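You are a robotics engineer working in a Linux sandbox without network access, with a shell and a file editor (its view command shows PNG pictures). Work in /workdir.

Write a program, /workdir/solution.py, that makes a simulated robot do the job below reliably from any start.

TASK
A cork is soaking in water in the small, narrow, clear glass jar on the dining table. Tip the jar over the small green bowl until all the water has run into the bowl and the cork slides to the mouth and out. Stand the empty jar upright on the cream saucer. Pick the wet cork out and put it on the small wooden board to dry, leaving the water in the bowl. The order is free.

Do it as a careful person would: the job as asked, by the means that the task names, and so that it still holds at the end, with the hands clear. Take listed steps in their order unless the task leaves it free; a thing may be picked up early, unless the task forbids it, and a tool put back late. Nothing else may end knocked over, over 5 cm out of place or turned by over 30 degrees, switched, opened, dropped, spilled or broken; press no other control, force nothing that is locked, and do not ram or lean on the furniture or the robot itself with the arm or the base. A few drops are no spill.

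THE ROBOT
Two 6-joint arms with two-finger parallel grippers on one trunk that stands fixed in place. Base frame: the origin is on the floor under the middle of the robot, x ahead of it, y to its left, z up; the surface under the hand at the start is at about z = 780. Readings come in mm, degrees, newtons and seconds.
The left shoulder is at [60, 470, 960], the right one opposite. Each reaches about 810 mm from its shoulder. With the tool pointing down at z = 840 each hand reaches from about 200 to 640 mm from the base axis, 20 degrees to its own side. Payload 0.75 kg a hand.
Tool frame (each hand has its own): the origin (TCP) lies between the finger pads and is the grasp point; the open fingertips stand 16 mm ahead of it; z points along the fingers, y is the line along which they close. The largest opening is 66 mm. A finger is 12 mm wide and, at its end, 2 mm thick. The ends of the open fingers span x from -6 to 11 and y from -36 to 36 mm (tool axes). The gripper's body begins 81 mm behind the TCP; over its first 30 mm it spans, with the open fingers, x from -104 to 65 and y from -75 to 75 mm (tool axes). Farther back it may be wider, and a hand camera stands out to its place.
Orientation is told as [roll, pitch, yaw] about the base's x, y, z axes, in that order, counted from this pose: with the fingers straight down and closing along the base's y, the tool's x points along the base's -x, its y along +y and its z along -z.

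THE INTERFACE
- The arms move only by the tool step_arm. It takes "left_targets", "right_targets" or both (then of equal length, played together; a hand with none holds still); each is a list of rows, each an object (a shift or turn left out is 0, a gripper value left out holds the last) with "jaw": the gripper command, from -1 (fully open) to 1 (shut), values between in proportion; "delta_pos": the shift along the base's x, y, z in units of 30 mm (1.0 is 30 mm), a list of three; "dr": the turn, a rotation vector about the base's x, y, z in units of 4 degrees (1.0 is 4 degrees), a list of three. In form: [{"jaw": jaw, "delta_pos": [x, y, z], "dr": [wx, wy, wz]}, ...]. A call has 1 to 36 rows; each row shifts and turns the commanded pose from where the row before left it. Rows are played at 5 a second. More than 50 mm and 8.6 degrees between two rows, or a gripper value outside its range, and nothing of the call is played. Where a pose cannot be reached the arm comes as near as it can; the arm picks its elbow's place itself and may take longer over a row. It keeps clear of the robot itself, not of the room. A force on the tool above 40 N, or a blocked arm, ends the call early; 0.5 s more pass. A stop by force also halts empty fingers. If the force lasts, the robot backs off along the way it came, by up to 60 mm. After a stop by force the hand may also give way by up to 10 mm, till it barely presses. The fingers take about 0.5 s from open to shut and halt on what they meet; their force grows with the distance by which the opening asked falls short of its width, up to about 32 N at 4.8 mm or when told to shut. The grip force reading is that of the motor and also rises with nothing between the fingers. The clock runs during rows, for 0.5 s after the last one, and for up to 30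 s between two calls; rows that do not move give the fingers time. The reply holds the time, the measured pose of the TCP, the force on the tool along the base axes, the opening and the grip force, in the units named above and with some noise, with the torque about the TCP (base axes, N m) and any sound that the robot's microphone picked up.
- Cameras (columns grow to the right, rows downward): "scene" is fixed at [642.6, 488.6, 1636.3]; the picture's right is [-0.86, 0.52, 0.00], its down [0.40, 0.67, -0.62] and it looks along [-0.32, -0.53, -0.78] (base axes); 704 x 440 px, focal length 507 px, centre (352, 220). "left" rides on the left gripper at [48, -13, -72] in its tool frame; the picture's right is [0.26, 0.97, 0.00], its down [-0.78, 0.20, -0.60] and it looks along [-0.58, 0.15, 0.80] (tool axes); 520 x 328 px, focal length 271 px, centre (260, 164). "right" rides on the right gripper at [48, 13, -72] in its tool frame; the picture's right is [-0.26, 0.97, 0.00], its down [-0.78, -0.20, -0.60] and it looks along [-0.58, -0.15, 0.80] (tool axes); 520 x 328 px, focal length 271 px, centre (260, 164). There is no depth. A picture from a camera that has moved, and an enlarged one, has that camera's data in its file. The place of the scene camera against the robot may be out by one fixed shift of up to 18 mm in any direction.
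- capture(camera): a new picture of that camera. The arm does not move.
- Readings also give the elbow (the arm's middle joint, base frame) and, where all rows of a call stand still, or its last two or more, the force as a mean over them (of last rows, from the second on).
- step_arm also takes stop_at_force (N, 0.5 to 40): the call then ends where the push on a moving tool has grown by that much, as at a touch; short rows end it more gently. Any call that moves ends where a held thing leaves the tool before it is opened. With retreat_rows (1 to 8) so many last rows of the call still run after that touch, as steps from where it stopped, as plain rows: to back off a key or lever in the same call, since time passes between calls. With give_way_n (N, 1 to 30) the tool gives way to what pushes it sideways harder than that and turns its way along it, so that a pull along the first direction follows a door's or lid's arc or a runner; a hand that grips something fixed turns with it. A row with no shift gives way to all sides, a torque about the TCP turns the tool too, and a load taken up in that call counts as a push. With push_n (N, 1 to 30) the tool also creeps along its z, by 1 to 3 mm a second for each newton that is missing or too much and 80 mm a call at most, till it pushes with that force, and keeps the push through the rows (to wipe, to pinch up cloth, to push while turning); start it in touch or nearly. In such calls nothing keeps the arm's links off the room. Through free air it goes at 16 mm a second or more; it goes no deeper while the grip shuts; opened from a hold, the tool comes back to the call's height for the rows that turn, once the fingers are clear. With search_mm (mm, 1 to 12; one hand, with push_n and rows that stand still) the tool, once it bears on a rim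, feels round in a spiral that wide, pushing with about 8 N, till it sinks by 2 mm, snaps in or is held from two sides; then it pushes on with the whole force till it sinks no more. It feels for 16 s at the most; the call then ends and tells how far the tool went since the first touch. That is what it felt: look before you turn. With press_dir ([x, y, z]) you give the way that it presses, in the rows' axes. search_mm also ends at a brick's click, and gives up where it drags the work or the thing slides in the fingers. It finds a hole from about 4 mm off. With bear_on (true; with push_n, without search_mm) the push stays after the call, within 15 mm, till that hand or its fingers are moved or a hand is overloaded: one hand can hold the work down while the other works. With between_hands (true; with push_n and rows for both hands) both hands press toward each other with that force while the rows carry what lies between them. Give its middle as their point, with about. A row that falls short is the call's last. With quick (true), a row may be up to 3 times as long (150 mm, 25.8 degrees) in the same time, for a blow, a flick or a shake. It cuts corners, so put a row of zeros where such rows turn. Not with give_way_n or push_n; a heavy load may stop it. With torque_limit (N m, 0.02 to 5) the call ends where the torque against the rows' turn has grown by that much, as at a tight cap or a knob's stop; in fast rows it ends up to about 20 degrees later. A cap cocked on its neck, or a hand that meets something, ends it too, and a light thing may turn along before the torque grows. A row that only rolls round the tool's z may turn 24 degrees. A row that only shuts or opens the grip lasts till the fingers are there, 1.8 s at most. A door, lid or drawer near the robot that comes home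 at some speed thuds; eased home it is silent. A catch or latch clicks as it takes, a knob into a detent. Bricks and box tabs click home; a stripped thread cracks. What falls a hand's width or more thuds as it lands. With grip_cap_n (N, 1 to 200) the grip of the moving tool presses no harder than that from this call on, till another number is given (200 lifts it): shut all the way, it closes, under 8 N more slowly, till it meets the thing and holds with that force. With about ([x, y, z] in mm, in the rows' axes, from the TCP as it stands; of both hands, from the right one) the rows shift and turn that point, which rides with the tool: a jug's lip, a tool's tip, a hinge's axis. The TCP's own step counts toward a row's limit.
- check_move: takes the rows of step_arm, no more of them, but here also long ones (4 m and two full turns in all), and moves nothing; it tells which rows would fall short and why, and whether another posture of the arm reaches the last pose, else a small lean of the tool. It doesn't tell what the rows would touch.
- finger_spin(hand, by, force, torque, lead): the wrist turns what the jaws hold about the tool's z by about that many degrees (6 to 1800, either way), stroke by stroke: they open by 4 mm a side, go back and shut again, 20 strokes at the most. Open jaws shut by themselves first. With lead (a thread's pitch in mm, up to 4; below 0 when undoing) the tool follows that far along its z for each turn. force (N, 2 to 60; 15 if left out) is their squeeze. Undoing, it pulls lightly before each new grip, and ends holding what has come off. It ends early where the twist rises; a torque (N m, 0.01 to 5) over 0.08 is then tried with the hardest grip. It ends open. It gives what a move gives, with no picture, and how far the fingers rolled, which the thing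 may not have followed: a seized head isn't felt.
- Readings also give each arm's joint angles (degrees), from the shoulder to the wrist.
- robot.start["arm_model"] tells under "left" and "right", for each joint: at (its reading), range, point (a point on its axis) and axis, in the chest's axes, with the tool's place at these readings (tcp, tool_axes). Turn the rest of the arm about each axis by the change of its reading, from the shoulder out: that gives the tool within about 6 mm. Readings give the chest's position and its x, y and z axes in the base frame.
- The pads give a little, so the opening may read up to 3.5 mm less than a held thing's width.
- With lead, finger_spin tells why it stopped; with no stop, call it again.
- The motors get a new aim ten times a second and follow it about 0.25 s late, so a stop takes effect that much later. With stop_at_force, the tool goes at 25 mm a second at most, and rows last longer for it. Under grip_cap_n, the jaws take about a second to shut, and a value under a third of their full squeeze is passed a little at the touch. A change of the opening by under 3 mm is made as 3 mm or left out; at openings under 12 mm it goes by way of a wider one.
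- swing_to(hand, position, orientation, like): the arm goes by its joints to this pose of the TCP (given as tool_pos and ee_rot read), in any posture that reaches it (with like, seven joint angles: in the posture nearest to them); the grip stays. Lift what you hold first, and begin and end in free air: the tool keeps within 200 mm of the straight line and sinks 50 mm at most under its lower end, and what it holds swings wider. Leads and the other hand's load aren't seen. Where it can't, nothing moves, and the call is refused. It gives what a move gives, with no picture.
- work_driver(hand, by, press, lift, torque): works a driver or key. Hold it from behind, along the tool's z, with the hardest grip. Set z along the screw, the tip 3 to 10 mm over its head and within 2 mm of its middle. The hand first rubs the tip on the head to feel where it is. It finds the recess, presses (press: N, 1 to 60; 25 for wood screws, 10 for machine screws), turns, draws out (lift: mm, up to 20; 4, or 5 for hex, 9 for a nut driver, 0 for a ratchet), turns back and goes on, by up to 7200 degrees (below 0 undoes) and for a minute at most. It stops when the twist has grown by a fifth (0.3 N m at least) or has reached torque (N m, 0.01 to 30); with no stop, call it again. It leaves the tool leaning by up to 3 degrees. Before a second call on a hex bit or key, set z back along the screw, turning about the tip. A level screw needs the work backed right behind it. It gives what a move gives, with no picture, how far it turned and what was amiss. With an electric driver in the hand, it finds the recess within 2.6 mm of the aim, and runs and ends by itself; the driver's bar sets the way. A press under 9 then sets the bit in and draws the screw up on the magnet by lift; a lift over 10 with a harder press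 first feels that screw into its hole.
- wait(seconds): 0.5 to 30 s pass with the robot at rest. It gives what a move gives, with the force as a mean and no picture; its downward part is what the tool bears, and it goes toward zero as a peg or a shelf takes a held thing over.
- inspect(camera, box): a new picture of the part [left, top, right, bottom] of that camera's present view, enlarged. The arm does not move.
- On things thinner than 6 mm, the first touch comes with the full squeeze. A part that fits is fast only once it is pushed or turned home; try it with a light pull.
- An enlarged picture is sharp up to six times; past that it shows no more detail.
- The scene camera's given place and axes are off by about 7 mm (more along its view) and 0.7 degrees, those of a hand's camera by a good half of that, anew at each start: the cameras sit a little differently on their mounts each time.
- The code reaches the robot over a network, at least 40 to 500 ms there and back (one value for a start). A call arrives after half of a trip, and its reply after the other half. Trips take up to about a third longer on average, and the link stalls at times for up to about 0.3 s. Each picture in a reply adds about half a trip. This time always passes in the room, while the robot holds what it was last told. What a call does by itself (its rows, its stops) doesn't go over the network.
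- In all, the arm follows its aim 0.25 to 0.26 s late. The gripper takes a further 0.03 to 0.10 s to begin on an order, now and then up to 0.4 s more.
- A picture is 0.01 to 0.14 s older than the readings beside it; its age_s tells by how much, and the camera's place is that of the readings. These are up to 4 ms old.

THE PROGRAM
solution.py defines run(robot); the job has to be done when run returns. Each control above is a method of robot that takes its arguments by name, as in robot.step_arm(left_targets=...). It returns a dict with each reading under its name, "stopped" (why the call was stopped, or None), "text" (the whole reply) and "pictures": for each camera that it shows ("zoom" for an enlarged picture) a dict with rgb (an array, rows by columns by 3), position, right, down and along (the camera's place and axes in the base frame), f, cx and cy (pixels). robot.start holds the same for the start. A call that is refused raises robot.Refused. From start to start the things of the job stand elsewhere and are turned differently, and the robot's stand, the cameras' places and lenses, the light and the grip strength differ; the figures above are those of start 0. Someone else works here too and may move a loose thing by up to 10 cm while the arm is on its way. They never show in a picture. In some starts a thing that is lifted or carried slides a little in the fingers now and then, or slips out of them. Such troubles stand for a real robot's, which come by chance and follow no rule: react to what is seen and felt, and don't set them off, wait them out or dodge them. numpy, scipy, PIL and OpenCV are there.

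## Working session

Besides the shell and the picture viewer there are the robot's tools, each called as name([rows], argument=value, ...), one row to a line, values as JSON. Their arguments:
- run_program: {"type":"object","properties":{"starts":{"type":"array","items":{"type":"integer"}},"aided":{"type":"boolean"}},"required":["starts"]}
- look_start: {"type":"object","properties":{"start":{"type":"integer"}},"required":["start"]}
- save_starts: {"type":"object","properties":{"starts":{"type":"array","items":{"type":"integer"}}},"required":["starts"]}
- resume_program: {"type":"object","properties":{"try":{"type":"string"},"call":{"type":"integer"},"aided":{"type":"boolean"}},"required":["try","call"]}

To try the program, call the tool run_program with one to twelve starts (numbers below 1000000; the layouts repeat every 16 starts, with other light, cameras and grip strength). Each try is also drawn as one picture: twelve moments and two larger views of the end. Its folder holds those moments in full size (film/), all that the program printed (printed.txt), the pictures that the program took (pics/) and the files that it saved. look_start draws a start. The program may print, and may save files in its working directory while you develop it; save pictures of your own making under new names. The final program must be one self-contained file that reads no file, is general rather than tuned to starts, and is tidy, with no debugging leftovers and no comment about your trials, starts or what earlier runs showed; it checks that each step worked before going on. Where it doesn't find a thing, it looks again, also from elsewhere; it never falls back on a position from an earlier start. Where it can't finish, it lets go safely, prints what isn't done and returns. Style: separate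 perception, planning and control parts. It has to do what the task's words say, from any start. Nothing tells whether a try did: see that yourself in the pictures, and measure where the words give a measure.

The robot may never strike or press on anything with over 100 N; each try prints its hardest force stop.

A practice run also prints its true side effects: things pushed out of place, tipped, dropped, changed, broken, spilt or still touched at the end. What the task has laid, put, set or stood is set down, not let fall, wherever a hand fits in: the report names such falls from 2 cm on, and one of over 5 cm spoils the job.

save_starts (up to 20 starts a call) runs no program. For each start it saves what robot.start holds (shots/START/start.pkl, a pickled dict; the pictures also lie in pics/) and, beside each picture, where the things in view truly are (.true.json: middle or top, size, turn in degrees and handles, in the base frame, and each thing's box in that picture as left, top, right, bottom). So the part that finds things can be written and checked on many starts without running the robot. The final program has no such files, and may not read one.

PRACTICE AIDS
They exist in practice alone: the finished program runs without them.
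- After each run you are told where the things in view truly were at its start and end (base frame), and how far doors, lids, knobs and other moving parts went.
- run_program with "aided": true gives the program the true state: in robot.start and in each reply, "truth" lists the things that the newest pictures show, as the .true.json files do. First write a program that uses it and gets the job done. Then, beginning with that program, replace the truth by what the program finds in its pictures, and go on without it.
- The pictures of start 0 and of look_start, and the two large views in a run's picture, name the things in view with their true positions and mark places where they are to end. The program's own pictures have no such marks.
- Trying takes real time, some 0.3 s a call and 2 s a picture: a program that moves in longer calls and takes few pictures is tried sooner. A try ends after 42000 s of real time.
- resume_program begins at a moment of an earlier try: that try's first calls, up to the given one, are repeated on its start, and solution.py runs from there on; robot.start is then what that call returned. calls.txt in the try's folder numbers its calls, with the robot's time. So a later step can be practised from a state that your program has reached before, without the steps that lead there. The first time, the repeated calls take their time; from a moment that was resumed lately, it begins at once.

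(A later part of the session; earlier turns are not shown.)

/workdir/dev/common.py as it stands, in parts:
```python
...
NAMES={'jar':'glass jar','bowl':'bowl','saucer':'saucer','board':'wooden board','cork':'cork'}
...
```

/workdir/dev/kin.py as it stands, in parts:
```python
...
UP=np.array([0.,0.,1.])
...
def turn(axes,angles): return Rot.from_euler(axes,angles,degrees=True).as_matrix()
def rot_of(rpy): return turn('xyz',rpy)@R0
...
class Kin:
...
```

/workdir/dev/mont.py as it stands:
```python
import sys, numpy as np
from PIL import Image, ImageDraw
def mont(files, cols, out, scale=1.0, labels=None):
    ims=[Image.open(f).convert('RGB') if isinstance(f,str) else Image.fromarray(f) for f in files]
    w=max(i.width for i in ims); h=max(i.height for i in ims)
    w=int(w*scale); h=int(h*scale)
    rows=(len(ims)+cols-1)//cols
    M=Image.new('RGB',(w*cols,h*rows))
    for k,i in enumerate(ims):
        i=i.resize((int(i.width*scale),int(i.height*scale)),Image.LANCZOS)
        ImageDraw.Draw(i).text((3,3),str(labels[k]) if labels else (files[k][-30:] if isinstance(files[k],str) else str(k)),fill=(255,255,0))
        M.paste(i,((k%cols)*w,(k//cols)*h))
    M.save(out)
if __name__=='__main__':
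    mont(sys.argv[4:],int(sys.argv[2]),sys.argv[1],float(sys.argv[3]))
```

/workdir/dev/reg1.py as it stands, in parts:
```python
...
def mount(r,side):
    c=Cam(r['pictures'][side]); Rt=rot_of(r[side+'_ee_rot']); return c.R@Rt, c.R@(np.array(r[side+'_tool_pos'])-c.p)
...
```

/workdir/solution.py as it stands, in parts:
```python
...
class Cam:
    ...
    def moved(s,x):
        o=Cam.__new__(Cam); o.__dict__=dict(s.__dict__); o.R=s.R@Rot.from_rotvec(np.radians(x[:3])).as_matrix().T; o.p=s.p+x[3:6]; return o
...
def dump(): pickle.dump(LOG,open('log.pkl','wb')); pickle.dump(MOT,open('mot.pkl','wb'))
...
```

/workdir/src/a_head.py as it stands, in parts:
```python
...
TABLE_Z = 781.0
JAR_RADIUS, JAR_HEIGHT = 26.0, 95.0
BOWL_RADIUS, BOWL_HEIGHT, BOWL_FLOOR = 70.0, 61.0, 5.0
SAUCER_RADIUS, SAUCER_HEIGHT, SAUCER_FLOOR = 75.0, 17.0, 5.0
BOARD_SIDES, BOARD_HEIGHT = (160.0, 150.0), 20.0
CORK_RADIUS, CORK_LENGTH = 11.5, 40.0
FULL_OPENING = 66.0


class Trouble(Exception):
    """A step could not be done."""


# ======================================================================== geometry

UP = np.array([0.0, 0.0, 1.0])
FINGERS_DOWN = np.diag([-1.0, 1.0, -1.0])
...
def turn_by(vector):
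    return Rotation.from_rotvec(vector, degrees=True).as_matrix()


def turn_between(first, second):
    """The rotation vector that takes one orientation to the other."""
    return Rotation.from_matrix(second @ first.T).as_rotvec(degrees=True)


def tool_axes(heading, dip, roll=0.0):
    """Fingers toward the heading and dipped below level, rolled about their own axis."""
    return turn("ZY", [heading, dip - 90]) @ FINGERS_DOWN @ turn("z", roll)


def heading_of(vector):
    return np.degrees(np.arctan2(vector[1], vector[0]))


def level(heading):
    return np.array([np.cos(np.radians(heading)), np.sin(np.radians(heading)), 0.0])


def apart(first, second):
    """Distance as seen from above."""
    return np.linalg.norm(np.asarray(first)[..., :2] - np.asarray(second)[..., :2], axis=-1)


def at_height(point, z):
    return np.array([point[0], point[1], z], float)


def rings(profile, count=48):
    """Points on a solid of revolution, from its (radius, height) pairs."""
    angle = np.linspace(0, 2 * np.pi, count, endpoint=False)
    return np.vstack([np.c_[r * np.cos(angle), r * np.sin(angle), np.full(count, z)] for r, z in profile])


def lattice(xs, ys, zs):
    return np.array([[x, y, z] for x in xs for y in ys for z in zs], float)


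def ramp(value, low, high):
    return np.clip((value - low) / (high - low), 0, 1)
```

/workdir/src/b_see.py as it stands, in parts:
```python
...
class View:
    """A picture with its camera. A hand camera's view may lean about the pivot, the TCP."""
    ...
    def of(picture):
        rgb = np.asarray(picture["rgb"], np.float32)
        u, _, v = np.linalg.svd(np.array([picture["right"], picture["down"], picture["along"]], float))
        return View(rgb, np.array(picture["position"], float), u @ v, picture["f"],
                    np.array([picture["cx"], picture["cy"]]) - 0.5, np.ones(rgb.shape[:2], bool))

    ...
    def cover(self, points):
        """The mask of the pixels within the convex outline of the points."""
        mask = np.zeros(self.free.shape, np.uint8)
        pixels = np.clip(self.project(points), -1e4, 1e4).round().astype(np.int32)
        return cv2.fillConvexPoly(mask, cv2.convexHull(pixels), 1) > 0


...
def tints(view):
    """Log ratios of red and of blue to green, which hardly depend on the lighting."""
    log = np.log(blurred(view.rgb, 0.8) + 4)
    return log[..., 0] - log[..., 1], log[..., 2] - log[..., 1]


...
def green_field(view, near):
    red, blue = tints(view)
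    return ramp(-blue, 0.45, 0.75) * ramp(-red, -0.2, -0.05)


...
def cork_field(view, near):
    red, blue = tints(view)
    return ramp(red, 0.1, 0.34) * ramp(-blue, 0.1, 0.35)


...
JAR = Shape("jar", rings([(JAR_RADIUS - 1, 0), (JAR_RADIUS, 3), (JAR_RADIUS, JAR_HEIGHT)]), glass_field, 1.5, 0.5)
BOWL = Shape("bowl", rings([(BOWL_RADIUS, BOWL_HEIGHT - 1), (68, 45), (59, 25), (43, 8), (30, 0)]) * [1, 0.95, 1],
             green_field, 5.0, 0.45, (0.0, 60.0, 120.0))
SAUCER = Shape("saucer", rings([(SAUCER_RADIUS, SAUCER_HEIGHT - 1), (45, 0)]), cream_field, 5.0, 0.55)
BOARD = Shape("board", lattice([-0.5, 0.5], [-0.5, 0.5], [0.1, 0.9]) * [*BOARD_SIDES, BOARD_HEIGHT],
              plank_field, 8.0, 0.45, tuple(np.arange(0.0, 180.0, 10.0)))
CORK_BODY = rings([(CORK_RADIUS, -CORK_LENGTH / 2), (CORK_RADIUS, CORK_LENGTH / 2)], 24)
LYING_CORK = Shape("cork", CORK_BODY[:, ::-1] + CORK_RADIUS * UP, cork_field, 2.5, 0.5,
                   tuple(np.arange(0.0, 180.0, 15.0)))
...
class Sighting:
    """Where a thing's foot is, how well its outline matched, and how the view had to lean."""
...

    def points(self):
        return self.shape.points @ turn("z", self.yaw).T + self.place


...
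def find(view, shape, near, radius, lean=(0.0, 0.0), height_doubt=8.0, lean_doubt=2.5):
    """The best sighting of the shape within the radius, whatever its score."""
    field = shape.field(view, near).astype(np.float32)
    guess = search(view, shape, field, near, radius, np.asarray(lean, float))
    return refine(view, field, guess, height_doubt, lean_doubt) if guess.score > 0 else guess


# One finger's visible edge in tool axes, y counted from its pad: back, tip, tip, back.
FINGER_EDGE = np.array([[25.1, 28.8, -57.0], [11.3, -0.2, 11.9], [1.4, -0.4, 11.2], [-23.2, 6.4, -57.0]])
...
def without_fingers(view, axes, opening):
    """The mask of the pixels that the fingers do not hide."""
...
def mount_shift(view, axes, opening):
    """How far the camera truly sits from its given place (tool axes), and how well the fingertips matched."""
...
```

View /workdir/dev/m0.png

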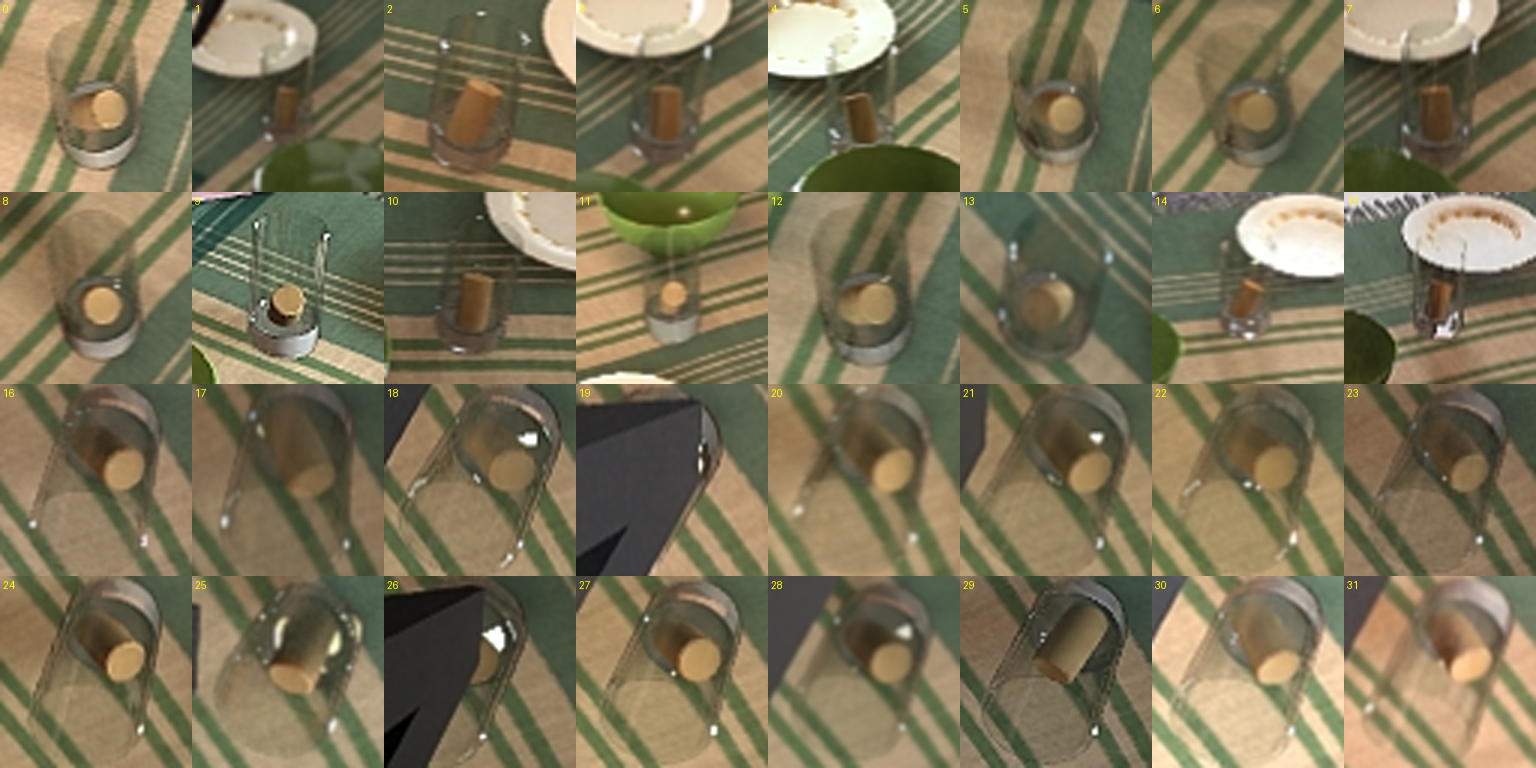

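```bash
cd /workdir && cat > src/c_plan.py <<'EOF'


# ======================================================================== planning

class Kinematics:
    """One six-joint arm in closed form. The bend is the sign of the wrist's pitch."""
    LEVEL = tool_axes(0, 0)

    def __init__(self, start, side):
        model = start["arm_model"][side]
        point = np.array(model["point"])
        upper_arm, outward = point[3] - point[1], level(heading_of(model["tcp"] - point[1]))
        self.shoulder = point[1] + start["chest position"]
        self.upper = np.linalg.norm(upper_arm)
        self.fore = np.linalg.norm(point[5] - point[3])
        self.hand = np.linalg.norm(model["tcp"] - point[5])
        self.crank = np.degrees(np.arctan2(upper_arm @ outward, upper_arm[2])) - model["at"][1]
        self.mirror = -np.sign(model["axis"][0][2])
        self.signs = np.array([-self.mirror, 1, 1] * 2) * [1, 1, 1, 1, 1, -self.mirror]
        self.limits = np.delete(model["range"], 2, axis=0)

    def bearing(self, place):
        return heading_of(place - self.shoulder)

    def wrist(self, position, axes):
        return position - self.hand * axes[:, 2] - self.shoulder

    def joints(self, position, axes, bend):
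        """The joint angles for a pose, or for the nearest one when it is too far."""
        wrist = self.wrist(position, axes)
        span = np.linalg.norm(wrist)
        yaw, chord = heading_of(wrist), np.degrees(np.arccos(wrist[2] / span))
        at_shoulder, at_wrist = (np.degrees(np.arccos(np.clip((a * a + span ** 2 - b * b) / (2 * a * span), -1, 1)))
                                 for a, b in ((self.upper, self.fore), (self.fore, self.upper)))
        rest = turn("ZY", [yaw, chord + at_wrist - 90]).T @ axes @ self.LEVEL.T
        wrist_angles = np.degrees([np.arctan2(bend * rest[1, 0], -bend * rest[2, 0]),
                                   bend * np.arccos(np.clip(rest[0, 0], -1, 1)),
                                   np.arctan2(bend * rest[0, 1], bend * rest[0, 2])])
        arm_angles = [yaw, chord - at_shoulder - self.crank, at_shoulder + at_wrist + self.crank]
        return np.r_[arm_angles, wrist_angles] * self.signs

    def pose(self, joints):
        q = joints * self.signs
        upper, fore = turn("ZY", [q[0], q[1] + self.crank - 90]), turn("ZY", [q[0], q[1] + q[2] - 90])
        axes = fore @ turn("XYX", q[3:]) @ self.LEVEL
        return self.shoulder + self.upper * upper[:, 0] + self.fore * fore[:, 0] + self.hand * axes[:, 2], axes

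    def slack(self, position, axes, bend):
        """How far a pose is from joint limits, a straight wrist and a stretched elbow; below 0 is out of reach."""
        joints = self.joints(position, axes, bend)
        stretch = self.upper + self.fore - np.linalg.norm(self.wrist(position, axes))
        return min((joints - self.limits[:, 0]).min(), (self.limits[:, 1] - joints).min(),
                   abs(joints[4]) - 5, stretch - 3)


JAR_BEND, CORK_BEND = -1, 1
JAR_DIP, JAR_GRIP_HEIGHT = 33.0, 65.0
SWERVES = (20, 25, 30, 15, 35, 12, 40, 50)
CORK_OPENING = 38.0
FINGERTIP = 16.0

GRIPPER_BODY = np.vstack([lattice([-25, 25], np.linspace(-75, 75, 7), [-81, -111]),
                          lattice([-95, -60], [-24, 0, 24], [-81]), lattice([-104], [-24, 0, 24], [-102, -111]),
                          lattice([45, 65], [-30, 0, 30], [-66, -81, -111])])
GRIPPED_JAR = (rings([(JAR_RADIUS, z) for z in np.linspace(0, JAR_HEIGHT, 5)], 16)
               - JAR_GRIP_HEIGHT * UP) @ tool_axes(0, JAR_DIP, 180)


def hand_points(opening):
    """Points on the fingers' backs and the gripper's body, in tool axes."""
    fingers = [lattice(np.interp(z, [-57, FINGERTIP], [24, 6]) * np.array([-1, 1]),
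                       (opening / 2 + np.interp(z, [-57, FINGERTIP], [29, 2])) * np.array([-1, 1]), [z])
               for z in np.linspace(FINGERTIP, -57, 6)]
    return np.vstack(fingers + [GRIPPER_BODY])


def headroom(points, things):
    """The least height of the points over the table and the things, which are taken a little wider."""
    ground = np.zeros(len(points))
    for thing in things:
        radius, height = apart(thing.shape.points, 0 * UP).max(), thing.shape.points[:, 2].max()
        ground = np.maximum(ground, np.interp(apart(points, thing.place), [radius + 15, radius + 40], [height, 0]))
    return (points[:, 2] - TABLE_Z - ground).min()


def jar_axes(kin, place, swerve, dip=JAR_DIP, roll=0.0):
    """The side grip, camera uppermost. The swerve from the shoulder's bearing keeps the wrist bent."""
    return tool_axes(kin.bearing(place) + kin.mirror * swerve, dip, 180 + kin.mirror * roll)


def upright_jar_pose(kin, foot, height, things):
    """The hand's pose that much over its grip on a jar standing at the foot."""
    position = foot + JAR_GRIP_HEIGHT * UP

    def merit(swerve):
        axes = jar_axes(kin, foot, swerve)
        slack = min(kin.slack(position + lift * UP, axes, JAR_BEND) for lift in (0, 180))
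        return min(slack, headroom(hand_points(FULL_OPENING) @ axes.T + position, things), 12)

    return position + height * UP, jar_axes(kin, foot, max(SWERVES, key=merit))


def pour_pose(kin, bowl, swerve, roll, last_dip):
    """The lowest safe pose at that roll with the jar's lip near the middle of the bowl."""
    jar_up = tool_axes(0, JAR_DIP, 180)[2]
    dip = np.interp(roll, [60, 175], [JAR_DIP, last_dip])
    axes = jar_axes(kin, bowl.place, swerve, dip, roll)
    tilt = np.arccos(min(1.0, (axes @ jar_up)[2]))
    flow = level(heading_of(jar_axes(kin, bowl.place, swerve, dip, max(roll, 60)) @ jar_up))
    lip = (JAR_HEIGHT - JAR_GRIP_HEIGHT) * axes @ jar_up + JAR_RADIUS * (flow * np.cos(tilt) - UP * np.sin(tilt))
    position = bowl.place + flow * np.interp(np.degrees(tilt), [0, 70], [JAR_RADIUS, -10]) - lip
    points = np.vstack([hand_points(2 * JAR_RADIUS), GRIPPED_JAR]) @ axes.T + position
    rim_error = bowl.place[2] - TABLE_Z
    return position + (20 + rim_error - headroom(points, [bowl])) * UP, axes


def pour_path(kin, bowl, last_dip=10.0):
    """Poses, one for each row, that turn the jar mouth down: slowly while the water runs."""
    def slack(swerve):
        return min(min(kin.slack(*pour_pose(kin, bowl, swerve, roll, last_dip), JAR_BEND)
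                       for roll in np.linspace(0, 175, 8)), 10)

    swerve = max(SWERVES, key=slack)
    if slack(swerve) < 0:
        raise Trouble("the bowl is out of reach for pouring")
    rolls = np.r_[np.arange(0, 70, 7), np.arange(70, 130, 3), np.linspace(130, 175, 10)]
    return [pour_pose(kin, bowl, swerve, roll, last_dip) for roll in rolls]


def steep_axes(kin, place, heading, tilt):
    """Fingers down with the tool's x against the heading, then tilted away from the shoulder."""
    return turn_by(level(kin.bearing(place) - 90) * tilt) @ tool_axes(heading, 90)


def least_tilt(kin, place, heading):
    """The steepest orientation that reaches the place and the air above it with ease."""
    for tilt in range(0, 45, 3):
        axes = steep_axes(kin, place, heading, tilt)
        if min(kin.slack(place + lift * UP, axes, CORK_BEND) for lift in (0, 130)) > 8:
            break
    return axes


def overhead_pose(kin, place, height, heading=None):
    """A pose that much over the place, drawn back so that the fingers do not hide it."""
    heading = kin.bearing(place) if heading is None else heading
    position = place + height * UP - level(heading) * 0.4 * max(0.0, height - 60)
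    return position, least_tilt(kin, place, heading)


def cork_heading(kin, cork):
    """Along the cork, by the end that needs the smaller turn of the wrist."""
    bearing = kin.bearing(cork.place)
    return bearing + (cork.yaw - bearing + 90) % 180 - 90 if cork.shape is LYING_CORK else bearing


def cork_grip_point(cork, axes, bowl):
    """The cork's middle; in the bowl, shifted inward as far as the outer finger still passes the cork."""
    middle = cork.points().mean(0)
    if apart(middle, bowl.place) > BOWL_RADIUS:
        return middle
    along, across = (level(heading_of(axes[:, k])) for k in (0, 1))
    inward, play = bowl.place - middle, CORK_OPENING / 2 - CORK_RADIUS - 4
    return middle + across * np.clip(inward @ across / 3, -play, play) + along * np.clip(inward @ along / 3, -4, 4)


def straight(start, end, speed, spin):
    """Poses, one for each row, that ease along a straight line. Speed and spin are for a row."""
    shift, twist = end[0] - start[0], turn_between(start[1], end[1])
    count = int(np.ceil(max(np.linalg.norm(shift) / speed, np.linalg.norm(twist) / spin, 0.1)))
    shares = np.sin(np.arange(1, count + 1) / count * np.pi / 2) ** 2
    return [(start[0] + share * shift, turn_by(share * twist) @ start[1]) for share in shares]
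EOF
cat > dev/t_plan.py <<'EOF'
from common import *
import kin as K0
r=pickle.load(open('/workdir/shots/0/start.pkl','rb'))
for side in ('left','right'):
    k=Kinematics(r,side); k0=K0.Kin(r,side); print(k.signs,k0.sign,k.mirror,k.upper,k.fore,k.hand,k.crank,k0.crank)
    print(k.joints(r[side+'_tool_pos'],gt.rot_of(r[side+'_ee_rot']),1),r[side+'_joint angles'])
L=Kinematics(r,'left'); R=Kinematics(r,'right')
for s in range(16):
    TT=json.load(open(f'/workdir/shots/{s}/pics/000_scene.true.json'))['things']; T={t['name']:at_height(t['centre'],781) for t in TT}
    sg=lambda sh:Sighting(sh,T[NAMES[sh.name]],0,1,np.zeros(2))
    things=[sg(x) for x in (BOWL,SAUCER,BOARD)]
    t0=time.process_time()
    p,a=upright_jar_pose(L,T['glass jar'],0,things); p2,a2=upright_jar_pose(L,T['saucer']+5*UP,0,things)
    t1=time.process_time(); P=pour_path(L,things[0]); t2=time.process_time()
    sw=lambda a,p:heading_of(a[:,2])-L.bearing(p)
    pc,ac=overhead_pose(R,T['bowl']+17*UP,150)
    print(s,'jar sw %.0f slack %.0f'%(sw(a,p),L.slack(p,a,-1)),'saucer sw %.0f slack %.0f'%(sw(a2,p2),L.slack(p2,a2,-1)),'pour sw %.0f slack %.0f z %.0f %.0f %.0f'%(sw(P[0][1],T['bowl']),min(L.slack(*x,-1) for x in P),P[0][0][2],min(x[0][2] for x in P),P[-1][0][2]),'cork dist %.0f tilt %.0f slack %.0f'%(apart(T['bowl'],R.shoulder),np.degrees(np.arccos(-ac[2,2])),R.slack(pc,ac,1)),'%.2f %.2f'%(t1-t0,t2-t1))
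for p,a in P[::2]: print(p-T['bowl'],L.joints(p,a,-1),np.degrees(np.arccos((a@tool_axes(0,33,180)[2])[2])))
EOF
cd dev && python t_plan.py
```

```text
[-1.  1.  1. -1.  1. -1.] [-1.  1.  1. -1.  1. -1.] 1.0 305.810676726631 300.0280820190003 199.710840967635 11.215978430378083 11.215978430378083
[ 60.3  16.8  62.4   0.  101.4  60.3] [60.3, 16.7, 0.0, 62.5, 0.1, 101.3, 60.3]
[1. 1. 1. 1. 1. 1.] [1. 1. 1. 1. 1. 1.] -1.0 305.8617171206622 299.9692817606496 199.71484671901587 11.227773071376124 11.227773071376127
[60.1 13.7 67.  -0.1 99.9 60.1] [60.1, 13.7, 0.0, 67.0, -0.1, 100.0, 60.0]
0 jar sw 20 slack 20 saucer sw 20 slack 24 pour sw 20 slack 14 z 926 894 916 cork dist 526 tilt 0 slack 42 0.01 0.05
1 jar sw 20 slack 26 saucer sw 20 slack 16 pour sw 20 slack 14 z 926 894 916 cork dist 557 tilt 0 slack 35 0.01 0.05
2 jar sw 20 slack 23 saucer sw 20 slack 21 pour sw 20 slack 14 z 926 894 916 cork dist 584 tilt 6 slack 33 0.01 0.05
3 jar sw 20 slack 23 saucer sw 20 slack 21 pour sw 20 slack 14 z 926 894 916 cork dist 551 tilt 0 slack 36 0.01 0.05
4 jar sw 20 slack 23 saucer sw 20 slack 18 pour sw 20 slack 14 z 926 894 916 cork dist 528 tilt 0 slack 41 0.01 0.05
5 jar sw 20 slack 23 saucer sw 20 slack 18 pour sw 20 slack 14 z 926 894 916 cork dist 500 tilt 0 slack 47 0.01 0.05
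6 jar sw 20 slack 23 saucer sw 20 slack 18 pour sw 20 slack 14 z 926 894 916 cork dist 516 tilt 0 slack 44 0.01 0.05
7 jar sw 20 slack 18 saucer sw 20 slack 25 pour sw 20 slack 14 z 926 894 916 cork dist 496 tilt 0 slack 48 0.01 0.05
8 jar sw 20 slack 20 saucer sw 20 slack 24 pour sw 12 slack 7 z 926 894 916 cork dist 624 tilt 15 slack 31 0.01 0.05
9 jar sw 20 slack 26 saucer sw 20 slack 16 pour sw 20 slack 14 z 926 894 916 cork dist 622 tilt 15 slack 31 0.01 0.05
10 jar sw 20 slack 20 saucer sw 20 slack 24 pour sw 20 slack 14 z 926 894 916 cork dist 531 tilt 0 slack 41 0.01 0.05
11 jar sw 20 slack 20 saucer sw 20 slack 24 pour sw 20 slack 15 z 926 894 916 cork dist 604 tilt 12 slack 33 0.01 0.05
12 jar sw 20 slack 18 saucer sw 20 slack 25 pour sw 15 slack 8 z 926 894 916 cork dist 573 tilt 3 slack 33 0.01 0.05
13 jar sw 20 slack 18 saucer sw 20 slack 25 pour sw 20 slack 14 z 926 894 916 cork dist 451 tilt 0 slack 53 0.01 0.05
14 jar sw 20 slack 18 saucer sw 20 slack 25 pour sw 20 slack 15 z 926 894 916 cork dist 475 tilt 0 slack 51 0.01 0.05
15 jar sw 20 slack 17 saucer sw 20 slack 22 pour sw 20 slack 15 z 926 894 916 cork dist 514 tilt 0 slack 44 0.01 0.05
[  0.   0. 145.] [ 63.1  50.   54.  133.4 -30.3  57.2] nan
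[  8.5   7.8 148.9] [ 62.   48.9  55.2 134.2 -29.3  41.9] 11.732689009964798
[ 16.5  14.2 149.9] [ 60.9  48.4  56.  134.9 -28.4  26.9] 23.41234351252298
[ 23.8  19.  147.9] [ 60.   48.4  56.5 135.3 -27.5  12.2] 34.98159937027283
[ 30.3  22.1 143.6] [ 59.3  48.8  56.5 135.5 -26.7  -2.2] 46.37382895711392
[ 37.1  22.  136.3] [ 58.8  49.8  57.2 129.4 -24.1 -10.5] 58.23870023369972
[ 39.7  21.3 121.7] [ 58.7  51.3  58.  122.5 -22.1  -9.4] 63.46561838019394
[ 42.1  20.3 119.2] [ 58.6  51.9  58.1 118.  -21.3 -11.1] 68.70359437832488
[ 42.2  18.3 116.4] [ 58.8  52.4  58.3 112.9 -20.8 -12. ] 73.94092055685901
[ 41.4  16.  113.3] [ 59.1  53.   58.6 107.3 -20.5 -12.4] 79.16570245684203
[ 40.1  13.7 114. ] [ 59.4  53.2  58.8 102.8 -20.5 -13.8] 84.36530566746889
[ 38.6  11.4 114.3] [ 59.7  53.5  59.   98.1 -20.7 -15.1] 89.5257994578741
[ 36.7   9.2 113.5] [ 60.1  53.8  59.3  93.1 -21.  -16.1] 94.63133948419984
[ 34.5   7.  114.9] [ 60.4  53.9  59.6  88.9 -21.5 -17.9] 99.66343632412656
[ 32.1   4.9 115.7] [ 60.8  54.1  60.   84.7 -22.2 -19.7] 104.60005541175877
[ 29.5   2.9 119.7] [ 61.2  53.9  60.4  81.5 -22.9 -22.6] 109.41449202216418
[ 24.9   0.  126.8] [ 61.9  53.5  61.1  76.6 -24.2 -27.7] 117.07455279434033
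[ 20.1  -2.4 131.8] [ 62.5  53.2  61.9  71.7 -25.7 -32.9] 124.09720839635611
[ 15.6  -4.2 134.7] [ 63.1  53.2  62.8  66.9 -27.5 -38. ] 130.19392186496134
[ 11.6  -5.5 135.4] [ 63.6  53.4  63.6  62.2 -29.5 -43.4] 134.97778809231843/workdir/dev/t_plan.py:18: RuntimeWarning: invalid value encountered in arccos
  for p,a in P[::2]: print(p-T['bowl'],L.joints(p,a,-1),np.degrees(np.arccos((a@tool_axes(0,33,180)[2])[2])))
```

```bash
cd /workdir && python - <<'EOF'
import re
p='src/c_plan.py'; s=open(p).read()
s=s.replace("np.array([-self.mirror, 1, 1] * 2) * [1, 1, 1, 1, 1, -self.mirror]","np.array([-self.mirror, 1, 1, -self.mirror, 1, -self.mirror])")
open(p,'w').write(s)
p='src/b_see.py'; s=open(p).read()
s=s.replace("return ramp(-blue, 0.45, 0.75) * ramp(-red, -0.2, -0.05)","return ramp(-blue, 0.42, 0.66) * ramp(-red, -0.2, -0.05)")
s=s.replace("green_field, 5.0, 0.45,","green_field, 5.0, 0.35,")
s=s.replace("cream_field, 5.0, 0.55)","cream_field, 5.0, 0.5)")
s=s.replace("plank_field, 8.0, 0.45,","plank_field, 8.0, 0.35,")
s=s.replace('''    def points(self):
        return self.shape.points @ turn("z", self.yaw).T + self.place
''','''    @property
    def sure(self):
        return self.score >= self.shape.least_score

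    def points(self):
        return self.shape.points @ turn("z", self.yaw).T + self.place
''')
s=s.replace('''    field = shape.field(view, near).astype(np.float32)
    guess''','''    if shape is JAR:
        view = replace(view, free=view.free & (tints(view)[0] < 0.4) & (green_field(view, near) < 0.5))
    field = shape.field(view, near).astype(np.float32)
    guess''')
s=s.replace('''# One finger's visible''','''def cork_share(view, points):
    """How much of the picture within the points' outline has the colour of cork."""
    return cork_field(view, None)[view.cover(points) & view.free].mean()


# One finger's visible''')
open(p,'w').write(s)
p='src/a_head.py'; s=open(p).read()
s=s.replace('''    """A step could not be done."""
''','''    """A step could not be done."""


class Slip(Trouble):
    """The hand lost what it held."""
''')
s=s.replace("FULL_OPENING = 66.0\n","FULL_OPENING = 66.0\nWORK_AREA, WORK_RADIUS = np.array([450.0, 0.0, TABLE_Z]), 480.0\nMOVED_AT_MOST = 130.0\n")
open(p,'w').write(s)
EOF
cat > src/d_control.py <<'EOF'


# ======================================================================== control

JOINT_PLAY = np.array([0.35, 0.9, 0.5, 0.35, 0.3, 0.35])


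class Arm:
    """One arm with its gripper and camera.

    Each joint is aimed past its goal: by its play in the way it is going, to overcome friction,
    and by a trim that is learned from where the last free move ended.
    """

    def __init__(self, robot, side):
        self.robot, self.side = robot, side
        self.kin = Kinematics(robot.start, side)
        self.held_width = None
        self.jaw = -1.0
        self.read(robot.start)
        self.aim_afresh(self.pose)
        camera = View.of(robot.start["pictures"][side])
        self.camera_place, self.camera_axes = self.axes.T @ (camera.position - self.position), camera.axes @ self.axes
        self.camera_shift, self.camera_score = np.zeros(3), 0.6

    @property
    def pose(self):
        return self.position, self.axes

    def read(self, reply):
        self.position = np.array(reply[f"{self.side}_tool_pos"], float)
        self.axes = turn("xyz", reply[f"{self.side}_ee_rot"]) @ FINGERS_DOWN
        self.opening = reply[f"{self.side}_gripper_width"]
        self.bend = 1 if reply[f"{self.side}_joint angles"][5] >= 0 else -1

    def aim_afresh(self, pose):
        self.aim = self.goal = pose
        self.way, self.trim = np.zeros(6), np.zeros(6)

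    def rows_to(self, aim):
        shift, twist = aim[0] - self.aim[0], turn_between(self.aim[1], aim[1])
        count = 1 + int(max(np.linalg.norm(shift) / 49, np.linalg.norm(twist) / 8.5))
        self.aim = aim
        return [{"jaw": self.jaw, "delta_pos": list(shift / count / 30), "dr": list(twist / count / 4)}] * count

    def play(self, rows, **options):
        for first in range(0, len(rows), 36):
            reply = self.robot.step_arm(**{f"{self.side}_targets": rows[first:first + 36]}, **options)
            self.read(reply)
            if reply["stopped"]:
                self.aim_afresh(self.pose)
            if self.held_width and self.opening < self.held_width - 6:
                self.held_width = None
                raise Slip(f"the {self.side} hand lost its hold")
            if reply["stopped"]:
                raise Trouble(f"the {self.side} arm was stopped: {reply['stopped']}")

    def follow(self, poses, in_free_air=True):
        rows, passed = [], self.kin.joints(*self.pose, self.bend)
        for pose in poses:
            if self.kin.slack(*pose, self.bend) < -3:
                raise Trouble(f"the {self.side} arm cannot reach that far")
        for pose in poses:
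            joints = self.kin.joints(*pose, self.bend)
            moving = np.abs(joints - passed) > 0.1
            self.way = np.where(moving, np.sign(joints - passed), self.way)
            passed = np.where(moving, joints, passed)
            rows += self.rows_to(self.kin.pose(joints + self.trim + self.way * JOINT_PLAY))
        self.goal = poses[-1]
        self.play(rows + [{"jaw": self.jaw}])
        if in_free_air:
            self.trim += np.clip(joints - self.kin.joints(*self.pose, self.bend), -2, 2)

    def move(self, position, axes, speed=28.0, in_free_air=True):
        self.follow(straight(self.pose, (position, axes), speed, speed / 5), in_free_air)

    def settle(self, position, axes, tolerance):
        """Move, and correct till the readings agree with the goal."""
        for _ in range(3):
            self.move(position, axes)
            if np.linalg.norm(self.position - position) < tolerance:
                break

    def descend(self, position, axes, speed=14.0):
        """First across to above the goal, then straight down."""
        if apart(position, self.position) > 2 or np.linalg.norm(turn_between(self.axes, axes)) > 3:
            self.settle(at_height(position, max(position[2], self.position[2])), axes, 2.0)
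        self.move(position, axes, speed)

    def rise(self, z):
        if self.position[2] < z - 5:
            self.move(at_height(self.position, z), self.axes, 18.0)

    def travel(self, position, axes, bend):
        """Go to a pose in free air, by way of the joints if the wrist has to bend the other way."""
        if bend == self.bend:
            self.rise(position[2] - 50)
            self.move(position, axes)
            return
        self.rise(TABLE_Z + 240)
        position = at_height(position, max(position[2], TABLE_Z + 240))
        angles = Rotation.from_matrix(axes @ FINGERS_DOWN).as_euler("xyz", degrees=True)
        like = np.insert(self.kin.joints(position, axes, bend), 2, 0.0)
        before = self.kin.joints(*self.pose, self.bend)
        self.read(self.robot.swing_to(hand=self.side, position=list(position), orientation=list(angles),
                                      like=list(like)))
        self.aim_afresh((position, axes))
        self.way = np.sign(np.delete(like, 2) - before)
        self.trim = np.delete(like, 2) - self.kin.joints(*self.pose, self.bend) - self.way * JOINT_PLAY

    def touch_down(self, lowest_z):
        """Sink in short steps till the hand no longer follows. Tells whether it touched."""
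        position, axes = self.goal
        slack = self.position[2] - position[2]
        while position[2] > lowest_z + 0.5:
            position = at_height(position, max(position[2] - 4, lowest_z))
            self.follow([(position, axes)], in_free_air=False)
            if self.position[2] - position[2] > min(slack, 1.0) + 3.0:
                return True
        return False

    def open(self, opening=FULL_OPENING):
        self.held_width = None
        self.jaw = 1 - 2 * opening / FULL_OPENING
        self.play([{"jaw": self.jaw}] * 2)

    def grip(self, force, width):
        """Shut the fingers. Tells whether they met something of that width."""
        self.jaw = 1.0
        self.play([{"jaw": self.jaw}] * 3, grip_cap_n=force)
        if width - 8 < self.opening < width + 4:
            self.held_width = self.opening
        return self.held_width is not None

    def view(self):
        """A picture from the hand. The open fingers in it tell how the camera sits on its mount."""
        view = View.of(self.robot.capture(camera=self.side)["pictures"][self.side])
        axes = view.axes.T @ self.camera_axes
        view.pivot = view.position - axes @ self.camera_place
        if self.camera_score < 0.93 and self.opening > FULL_OPENING - 2:
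            shift, score = mount_shift(view, axes, self.opening)
            if score > self.camera_score:
                self.camera_shift, self.camera_score = shift, score
        view.position = view.position + axes @ self.camera_shift
        view.free = without_fingers(view, axes, self.opening)
        return view
EOF
cat > src/e_job.py <<'EOF'


# ======================================================================== the job

class Job:
    """The steps of the job. Each looks before it acts and checks what came of it."""

    def __init__(self, robot):
        self.robot = robot
        self.jar_arm, self.cork_arm = Arm(robot, "left"), Arm(robot, "right")
        self.things = {}
        self.jar = self.cork = None
        self.to_do = ["pour the water and the cork into the bowl", "stand the jar on the saucer",
                      "put the cork on the board"]

    # ---------------------------------------------------------------- looking

    def from_scene(self, shape, near, radius):
        view = View.of(self.robot.capture(camera="scene")["pictures"]["scene"])
        return find(view, shape, at_height(near, TABLE_Z), radius, height_doubt=0.5)

    def survey(self):
        """Rough places of the bowl, the saucer and the board; the likeliest will do, as each is looked at again."""
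        view = View.of(self.robot.start["pictures"]["scene"])
        for shape in (BOWL, SAUCER, BOARD):
            self.things[shape] = find(view, shape, WORK_AREA, WORK_RADIUS, height_doubt=0.5)

    def lookouts(self, shape, near):
        yield near
        if shape in self.things:
            seen = self.from_scene(shape, WORK_AREA, WORK_RADIUS)
            if seen.sure:
                yield at_height(seen.place, near[2])
        for radius in (90, 200):
            for heading in range(0, 360, 72):
                yield near + radius * level(heading)

    def seek(self, arm, bend, shape, near, pose_over):
        """Look for a thing from above where it should be, then from all around."""
        for place in self.lookouts(shape, near):
            pose = pose_over(place)
            if arm.kin.slack(*pose, bend) > 0:
                arm.travel(*pose, bend)
                seen = find(arm.view(), shape, place, MOVED_AT_MOST)
                if seen.sure:
                    return seen
        raise Trouble(f"the {shape.name} was not found")

    def approach(self, arm, bend, shape, near, pose_over, heights):
        """Come down over a thing, looking at each height, and start over if it has moved."""
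        for _ in range(4):
            seen = self.seek(arm, bend, shape, near, lambda place: pose_over(place, heights[0]))
            for height in heights[1:]:
                arm.descend(*pose_over(seen.place, height))
                closer = find(arm.view(), shape, seen.place, MOVED_AT_MOST, seen.lean)
                if not closer.sure or apart(closer.place, seen.place) > 30:
                    near = at_height(closer.place if closer.sure else seen.place, near[2])
                    break
                seen = closer
            else:
                return seen
        raise Trouble(f"the {shape.name} could not be kept in sight")

    # ---------------------------------------------------------------- the jar

    def jar_pose(self, foot, height):
        return upright_jar_pose(self.jar_arm.kin, foot, height, self.things.values())

    def take_jar(self):
        arm = self.jar_arm
        near = self.jar.place if self.jar else (self.things[BOWL].place + self.things[SAUCER].place) / 2
        for _ in range(3):
            self.jar = self.approach(arm, JAR_BEND, JAR, at_height(near, TABLE_Z), self.jar_pose, (180, 100, 55))
            arm.descend(*self.jar_pose(self.jar.place, 0), speed=9.0)
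            if arm.grip(25, 2 * JAR_RADIUS):
                arm.rise(TABLE_Z + 175)
                return
            self.leave_jar()
            near = self.jar.place
        raise Trouble("the jar could not be gripped")

    def cork_in_jar(self):
        arm = self.jar_arm
        view = arm.view()
        lower_part = rings([(JAR_RADIUS - 5, 5), (JAR_RADIUS - 5, 40)], 16) - JAR_GRIP_HEIGHT * UP
        return cork_share(view, lower_part @ tool_axes(0, JAR_DIP, 180) @ arm.axes.T + view.pivot)

    def pour(self):
        arm = self.jar_arm
        for last_dip in (10.0, -5.0, -12.0):
            bowl = self.approach(arm, JAR_BEND, BOWL, self.things[BOWL].place, self.jar_pose, (170, 100))
            self.things[BOWL] = bowl
            cork_before = self.cork_in_jar()
            path = pour_path(arm.kin, bowl, last_dip)
            arm.move(*path[0])
            arm.follow(path[:22])
            arm.follow(path[22:] + path[-1:] * 6)
            arm.follow([(position + 10 * UP, axes) for position, axes in path[:10:-2] + path[10::-1]])
            if self.cork_in_jar() < cork_before / 2:
                return
        raise Trouble("the cork does not leave the jar")

    def set_jar_down(self, foot):
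        arm = self.jar_arm
        position, axes = self.jar_pose(foot, 0)
        arm.descend(position + 14 * UP, axes, speed=9.0)
        if not arm.touch_down(position[2] - 25):
            raise Trouble("nothing was felt under the jar")
        self.leave_jar()

    def leave_jar(self):
        arm = self.jar_arm
        arm.open()
        arm.move(arm.position - 45 * arm.axes[:, 2] + 15 * UP, arm.axes, 12.0)
        arm.rise(TABLE_Z + 190)

    def stand_jar(self):
        saucer = self.approach(self.jar_arm, JAR_BEND, SAUCER, self.things[SAUCER].place, self.jar_pose, (170, 85))
        self.things[SAUCER] = saucer
        foot = saucer.place + SAUCER_FLOOR * UP
        self.set_jar_down(foot)
        self.jar = find(self.jar_arm.view(), JAR, foot, 20, saucer.lean)

    # ---------------------------------------------------------------- the cork

    def take_cork(self):
        arm = self.cork_arm
        for _ in range(4):
            arm.open()
            bowl = self.seek(arm, CORK_BEND, BOWL, self.things[BOWL].place,
                             lambda place: overhead_pose(arm.kin, place, 200))
            self.things[BOWL] = bowl
            cork = find(arm.view(), LYING_CORK, bowl.place + BOWL_FLOOR * UP, 40, bowl.lean)
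            for height in (100, 50):
                heading = cork_heading(arm.kin, cork)
                arm.descend(*overhead_pose(arm.kin, cork.place, height, heading))
                view = arm.view()
                cork = find(view, LYING_CORK, cork.place, 40, cork.lean)
                if height == 100:
                    bowl = find(view, BOWL, bowl.place, 40, bowl.lean)
                    arm.open(CORK_OPENING)
            axes = least_tilt(arm.kin, cork.place, heading + (cork.yaw - heading + 90) % 180 - 90)
            point = cork_grip_point(cork, axes, bowl)
            arm.descend(point + FINGERTIP * UP, axes, speed=9.0)
            arm.touch_down(point[2] + 1)
            self.cork = cork
            self.cork_hang = arm.position[2] - cork.place[2]
            held = arm.grip(15, 2 * CORK_RADIUS)
            if not held:
                arm.open(CORK_OPENING)
            arm.rise(TABLE_Z + 130)
            if held:
                return
        raise Trouble("the cork could not be gripped")

    def lay_cork(self):
        arm = self.cork_arm
        grip_axes = arm.axes
        heading = heading_of(-grip_axes[:, 0])

        def pose_over(place, height):
            return overhead_pose(arm.kin, place, height, heading)[0], grip_axes

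        board = self.approach(arm, CORK_BEND, BOARD, self.things[BOARD].place, pose_over, (220, 140))
        self.things[BOARD] = board
        top = board.place + BOARD_HEIGHT * UP
        arm.descend(top + (self.cork_hang + 18) * UP, grip_axes)
        if not arm.touch_down(top[2] + self.cork_hang - 30):
            raise Trouble("nothing was felt under the cork")
        arm.open(CORK_OPENING)
        arm.rise(TABLE_Z + 90)
        arm.open()
        arm.move(*pose_over(top, 130))
        self.cork = find(arm.view(), LYING_CORK, top, 70, board.lean)

    def park(self, arm):
        place = at_height(arm.kin.shoulder + 330 * level(-25 * arm.kin.mirror), TABLE_Z + 280)
        if arm.bend == CORK_BEND:
            arm.travel(*overhead_pose(arm.kin, place, 0), CORK_BEND)
        else:
            arm.rise(place[2] - 40)

    def do(self):
        self.survey()
        self.park(self.cork_arm)
        self.take_jar()
        self.pour()
        self.stand_jar()
        self.park(self.jar_arm)
        self.take_cork()
        self.lay_cork()


def run(robot):
    try:
        Job(robot).do()
    except Trouble as trouble:
        print(trouble)
EOF
cat > dev/z_log.py <<'EOF'


# ---------------- development logging
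import pickle, time, traceback
np.set_printoptions(suppress=True, linewidth=220, precision=1)
LOG = []
_run, _find, _follow, _share, _view = run, find, Arm.follow, cork_share, Arm.view
class Proxy:
    def __init__(s, robot): s.r = robot; s.start = robot.start; s.Refused = robot.Refused; s.n = 0; s.clock = 0
    def __getattr__(s, name):
        def call(**kw):
            r = getattr(s.r, name)(**kw); s.n += 1; s.clock = r.get('clock', s.clock)
            LOG.append(('call', s.n, name, kw, {k: v for k, v in r.items() if k != 'pictures'}))
            extra = [l for l in r['text'].split('\n') if 'clock' in r and not l.startswith(('left_', 'right_', 'chest', 'clock', 'truth')) and 'allow a turn' not in l]
            if extra or r['stopped']: print('   TEXT', r['stopped'], extra)
            if 'truth' in r and name == 'capture':
                for t in r['truth']:
                    if 'foot_top_z' in t:
                        now = (np.array(t['centre']), t.get('tilt')); old = TRUE.get(t['name'])
                        if old is None or np.linalg.norm(now[0] - old[0]) > 1.9 or abs(now[1] - old[1]) > 2:
                            if t['name'] in ('glass jar', 'cork', 'bowl', 'saucer', 'wooden board') or old: print('      true', t['name'], now[0], 'tilt', now[1], 'yaw', t['yaw'])
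                            TRUE[t['name']] = now
            if name == 'step_arm' and len({tuple(x) for x in kw.get('left_targets', kw.get('right_targets'))}) == 1:
                side = 'left' if 'left_targets' in kw else 'right'; print('#%d jaw' % s.n, r[side + '_gripper_width'], r[side + '_grip_force'], r[side + '_tool_pos'])
            return r
        return call
TRUE = {}
def find(view, shape, near, radius, *a, **k):
    t = time.process_time(); s = _find(view, shape, near, radius, *a, **k)
    print('#%d   find %s %.2f' % (PX.n, shape.name, s.score), s.place, 'yaw %.0f' % s.yaw, 'lean', s.lean, 'moved', s.place - near, '%.2fs' % (time.process_time() - t))
    LOG.append(('find', PX.n, [n for n, v in globals().items() if v is shape][0], dict(view.__dict__, rgb=view.rgb.astype(np.uint8), free=np.packbits(view.free)), (near, radius, a, k), (s.place, s.yaw, s.score, s.lean)))
    return s
def cork_share(view, points):
    x = _share(view, points); print('#%d   cork share %.3f' % (PX.n, x))
    LOG.append(('share', PX.n, dict(view.__dict__, rgb=view.rgb.astype(np.uint8), free=np.packbits(view.free)), points, x)); return x
def follow(s, poses, in_free_air=True):
    q0 = s.kin.joints(*s.pose, s.bend); trim = s.trim.copy(); way = s.way.copy()
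    try: _follow(s, poses, in_free_air)
    finally:
        q = s.kin.joints(*s.pose, s.bend); qd = s.kin.joints(*poses[-1], s.bend); r = [x for x in LOG if x[0] == 'call'][-1][4]
        LOG.append(('move', PX.n, s.side, q0, qd, q, s.kin.joints(*s.aim, s.bend), way, s.way.copy(), trim, in_free_air))
        print('#%d %s t=%.1f n=%d' % (PX.n, s.side[0], PX.clock, len(poses)), poses[-1][0], 'err', s.position - poses[-1][0], 'dq', q - qd, 'way', ''.join('-0+'[int(w) + 1] for w in s.way), 'F', r.get(s.side + '_wrist_force'), 'w', s.opening)
def view(s):
    old = s.camera_score; v = _view(s)
    if s.camera_score != old: print('      mount', s.side, s.camera_shift, '%.2f' % s.camera_score)
    return v
Arm.follow, Arm.view = follow, view
def run(robot):
    global PX
    PX = Proxy(robot); LOG.append(('start', robot.start))
    for t in robot.start.get('truth', []):
        if t['name'] in ('glass jar', 'cork', 'bowl', 'saucer', 'wooden board'): TRUE[t['name']] = (np.array(t['centre']), t['tilt']); print('      true', t['name'], t['centre'])
    try: _run(PX)
    except Exception: print(traceback.format_exc())
    finally: pickle.dump(LOG, open('log.pkl', 'wb'))
EOF
cat > dev/build.sh <<'EOF'
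#!/bin/bash
cd /workdir; cat src/*.py > solution.py; [ "$1" = dev ] && cat dev/z_log.py >> solution.py; python -m py_compile solution.py && rm -rf __pycache__; wc -l solution.py
EOF
chmod +x dev/build.sh; dev/build.sh dev
```

```text
945 solution.py
```

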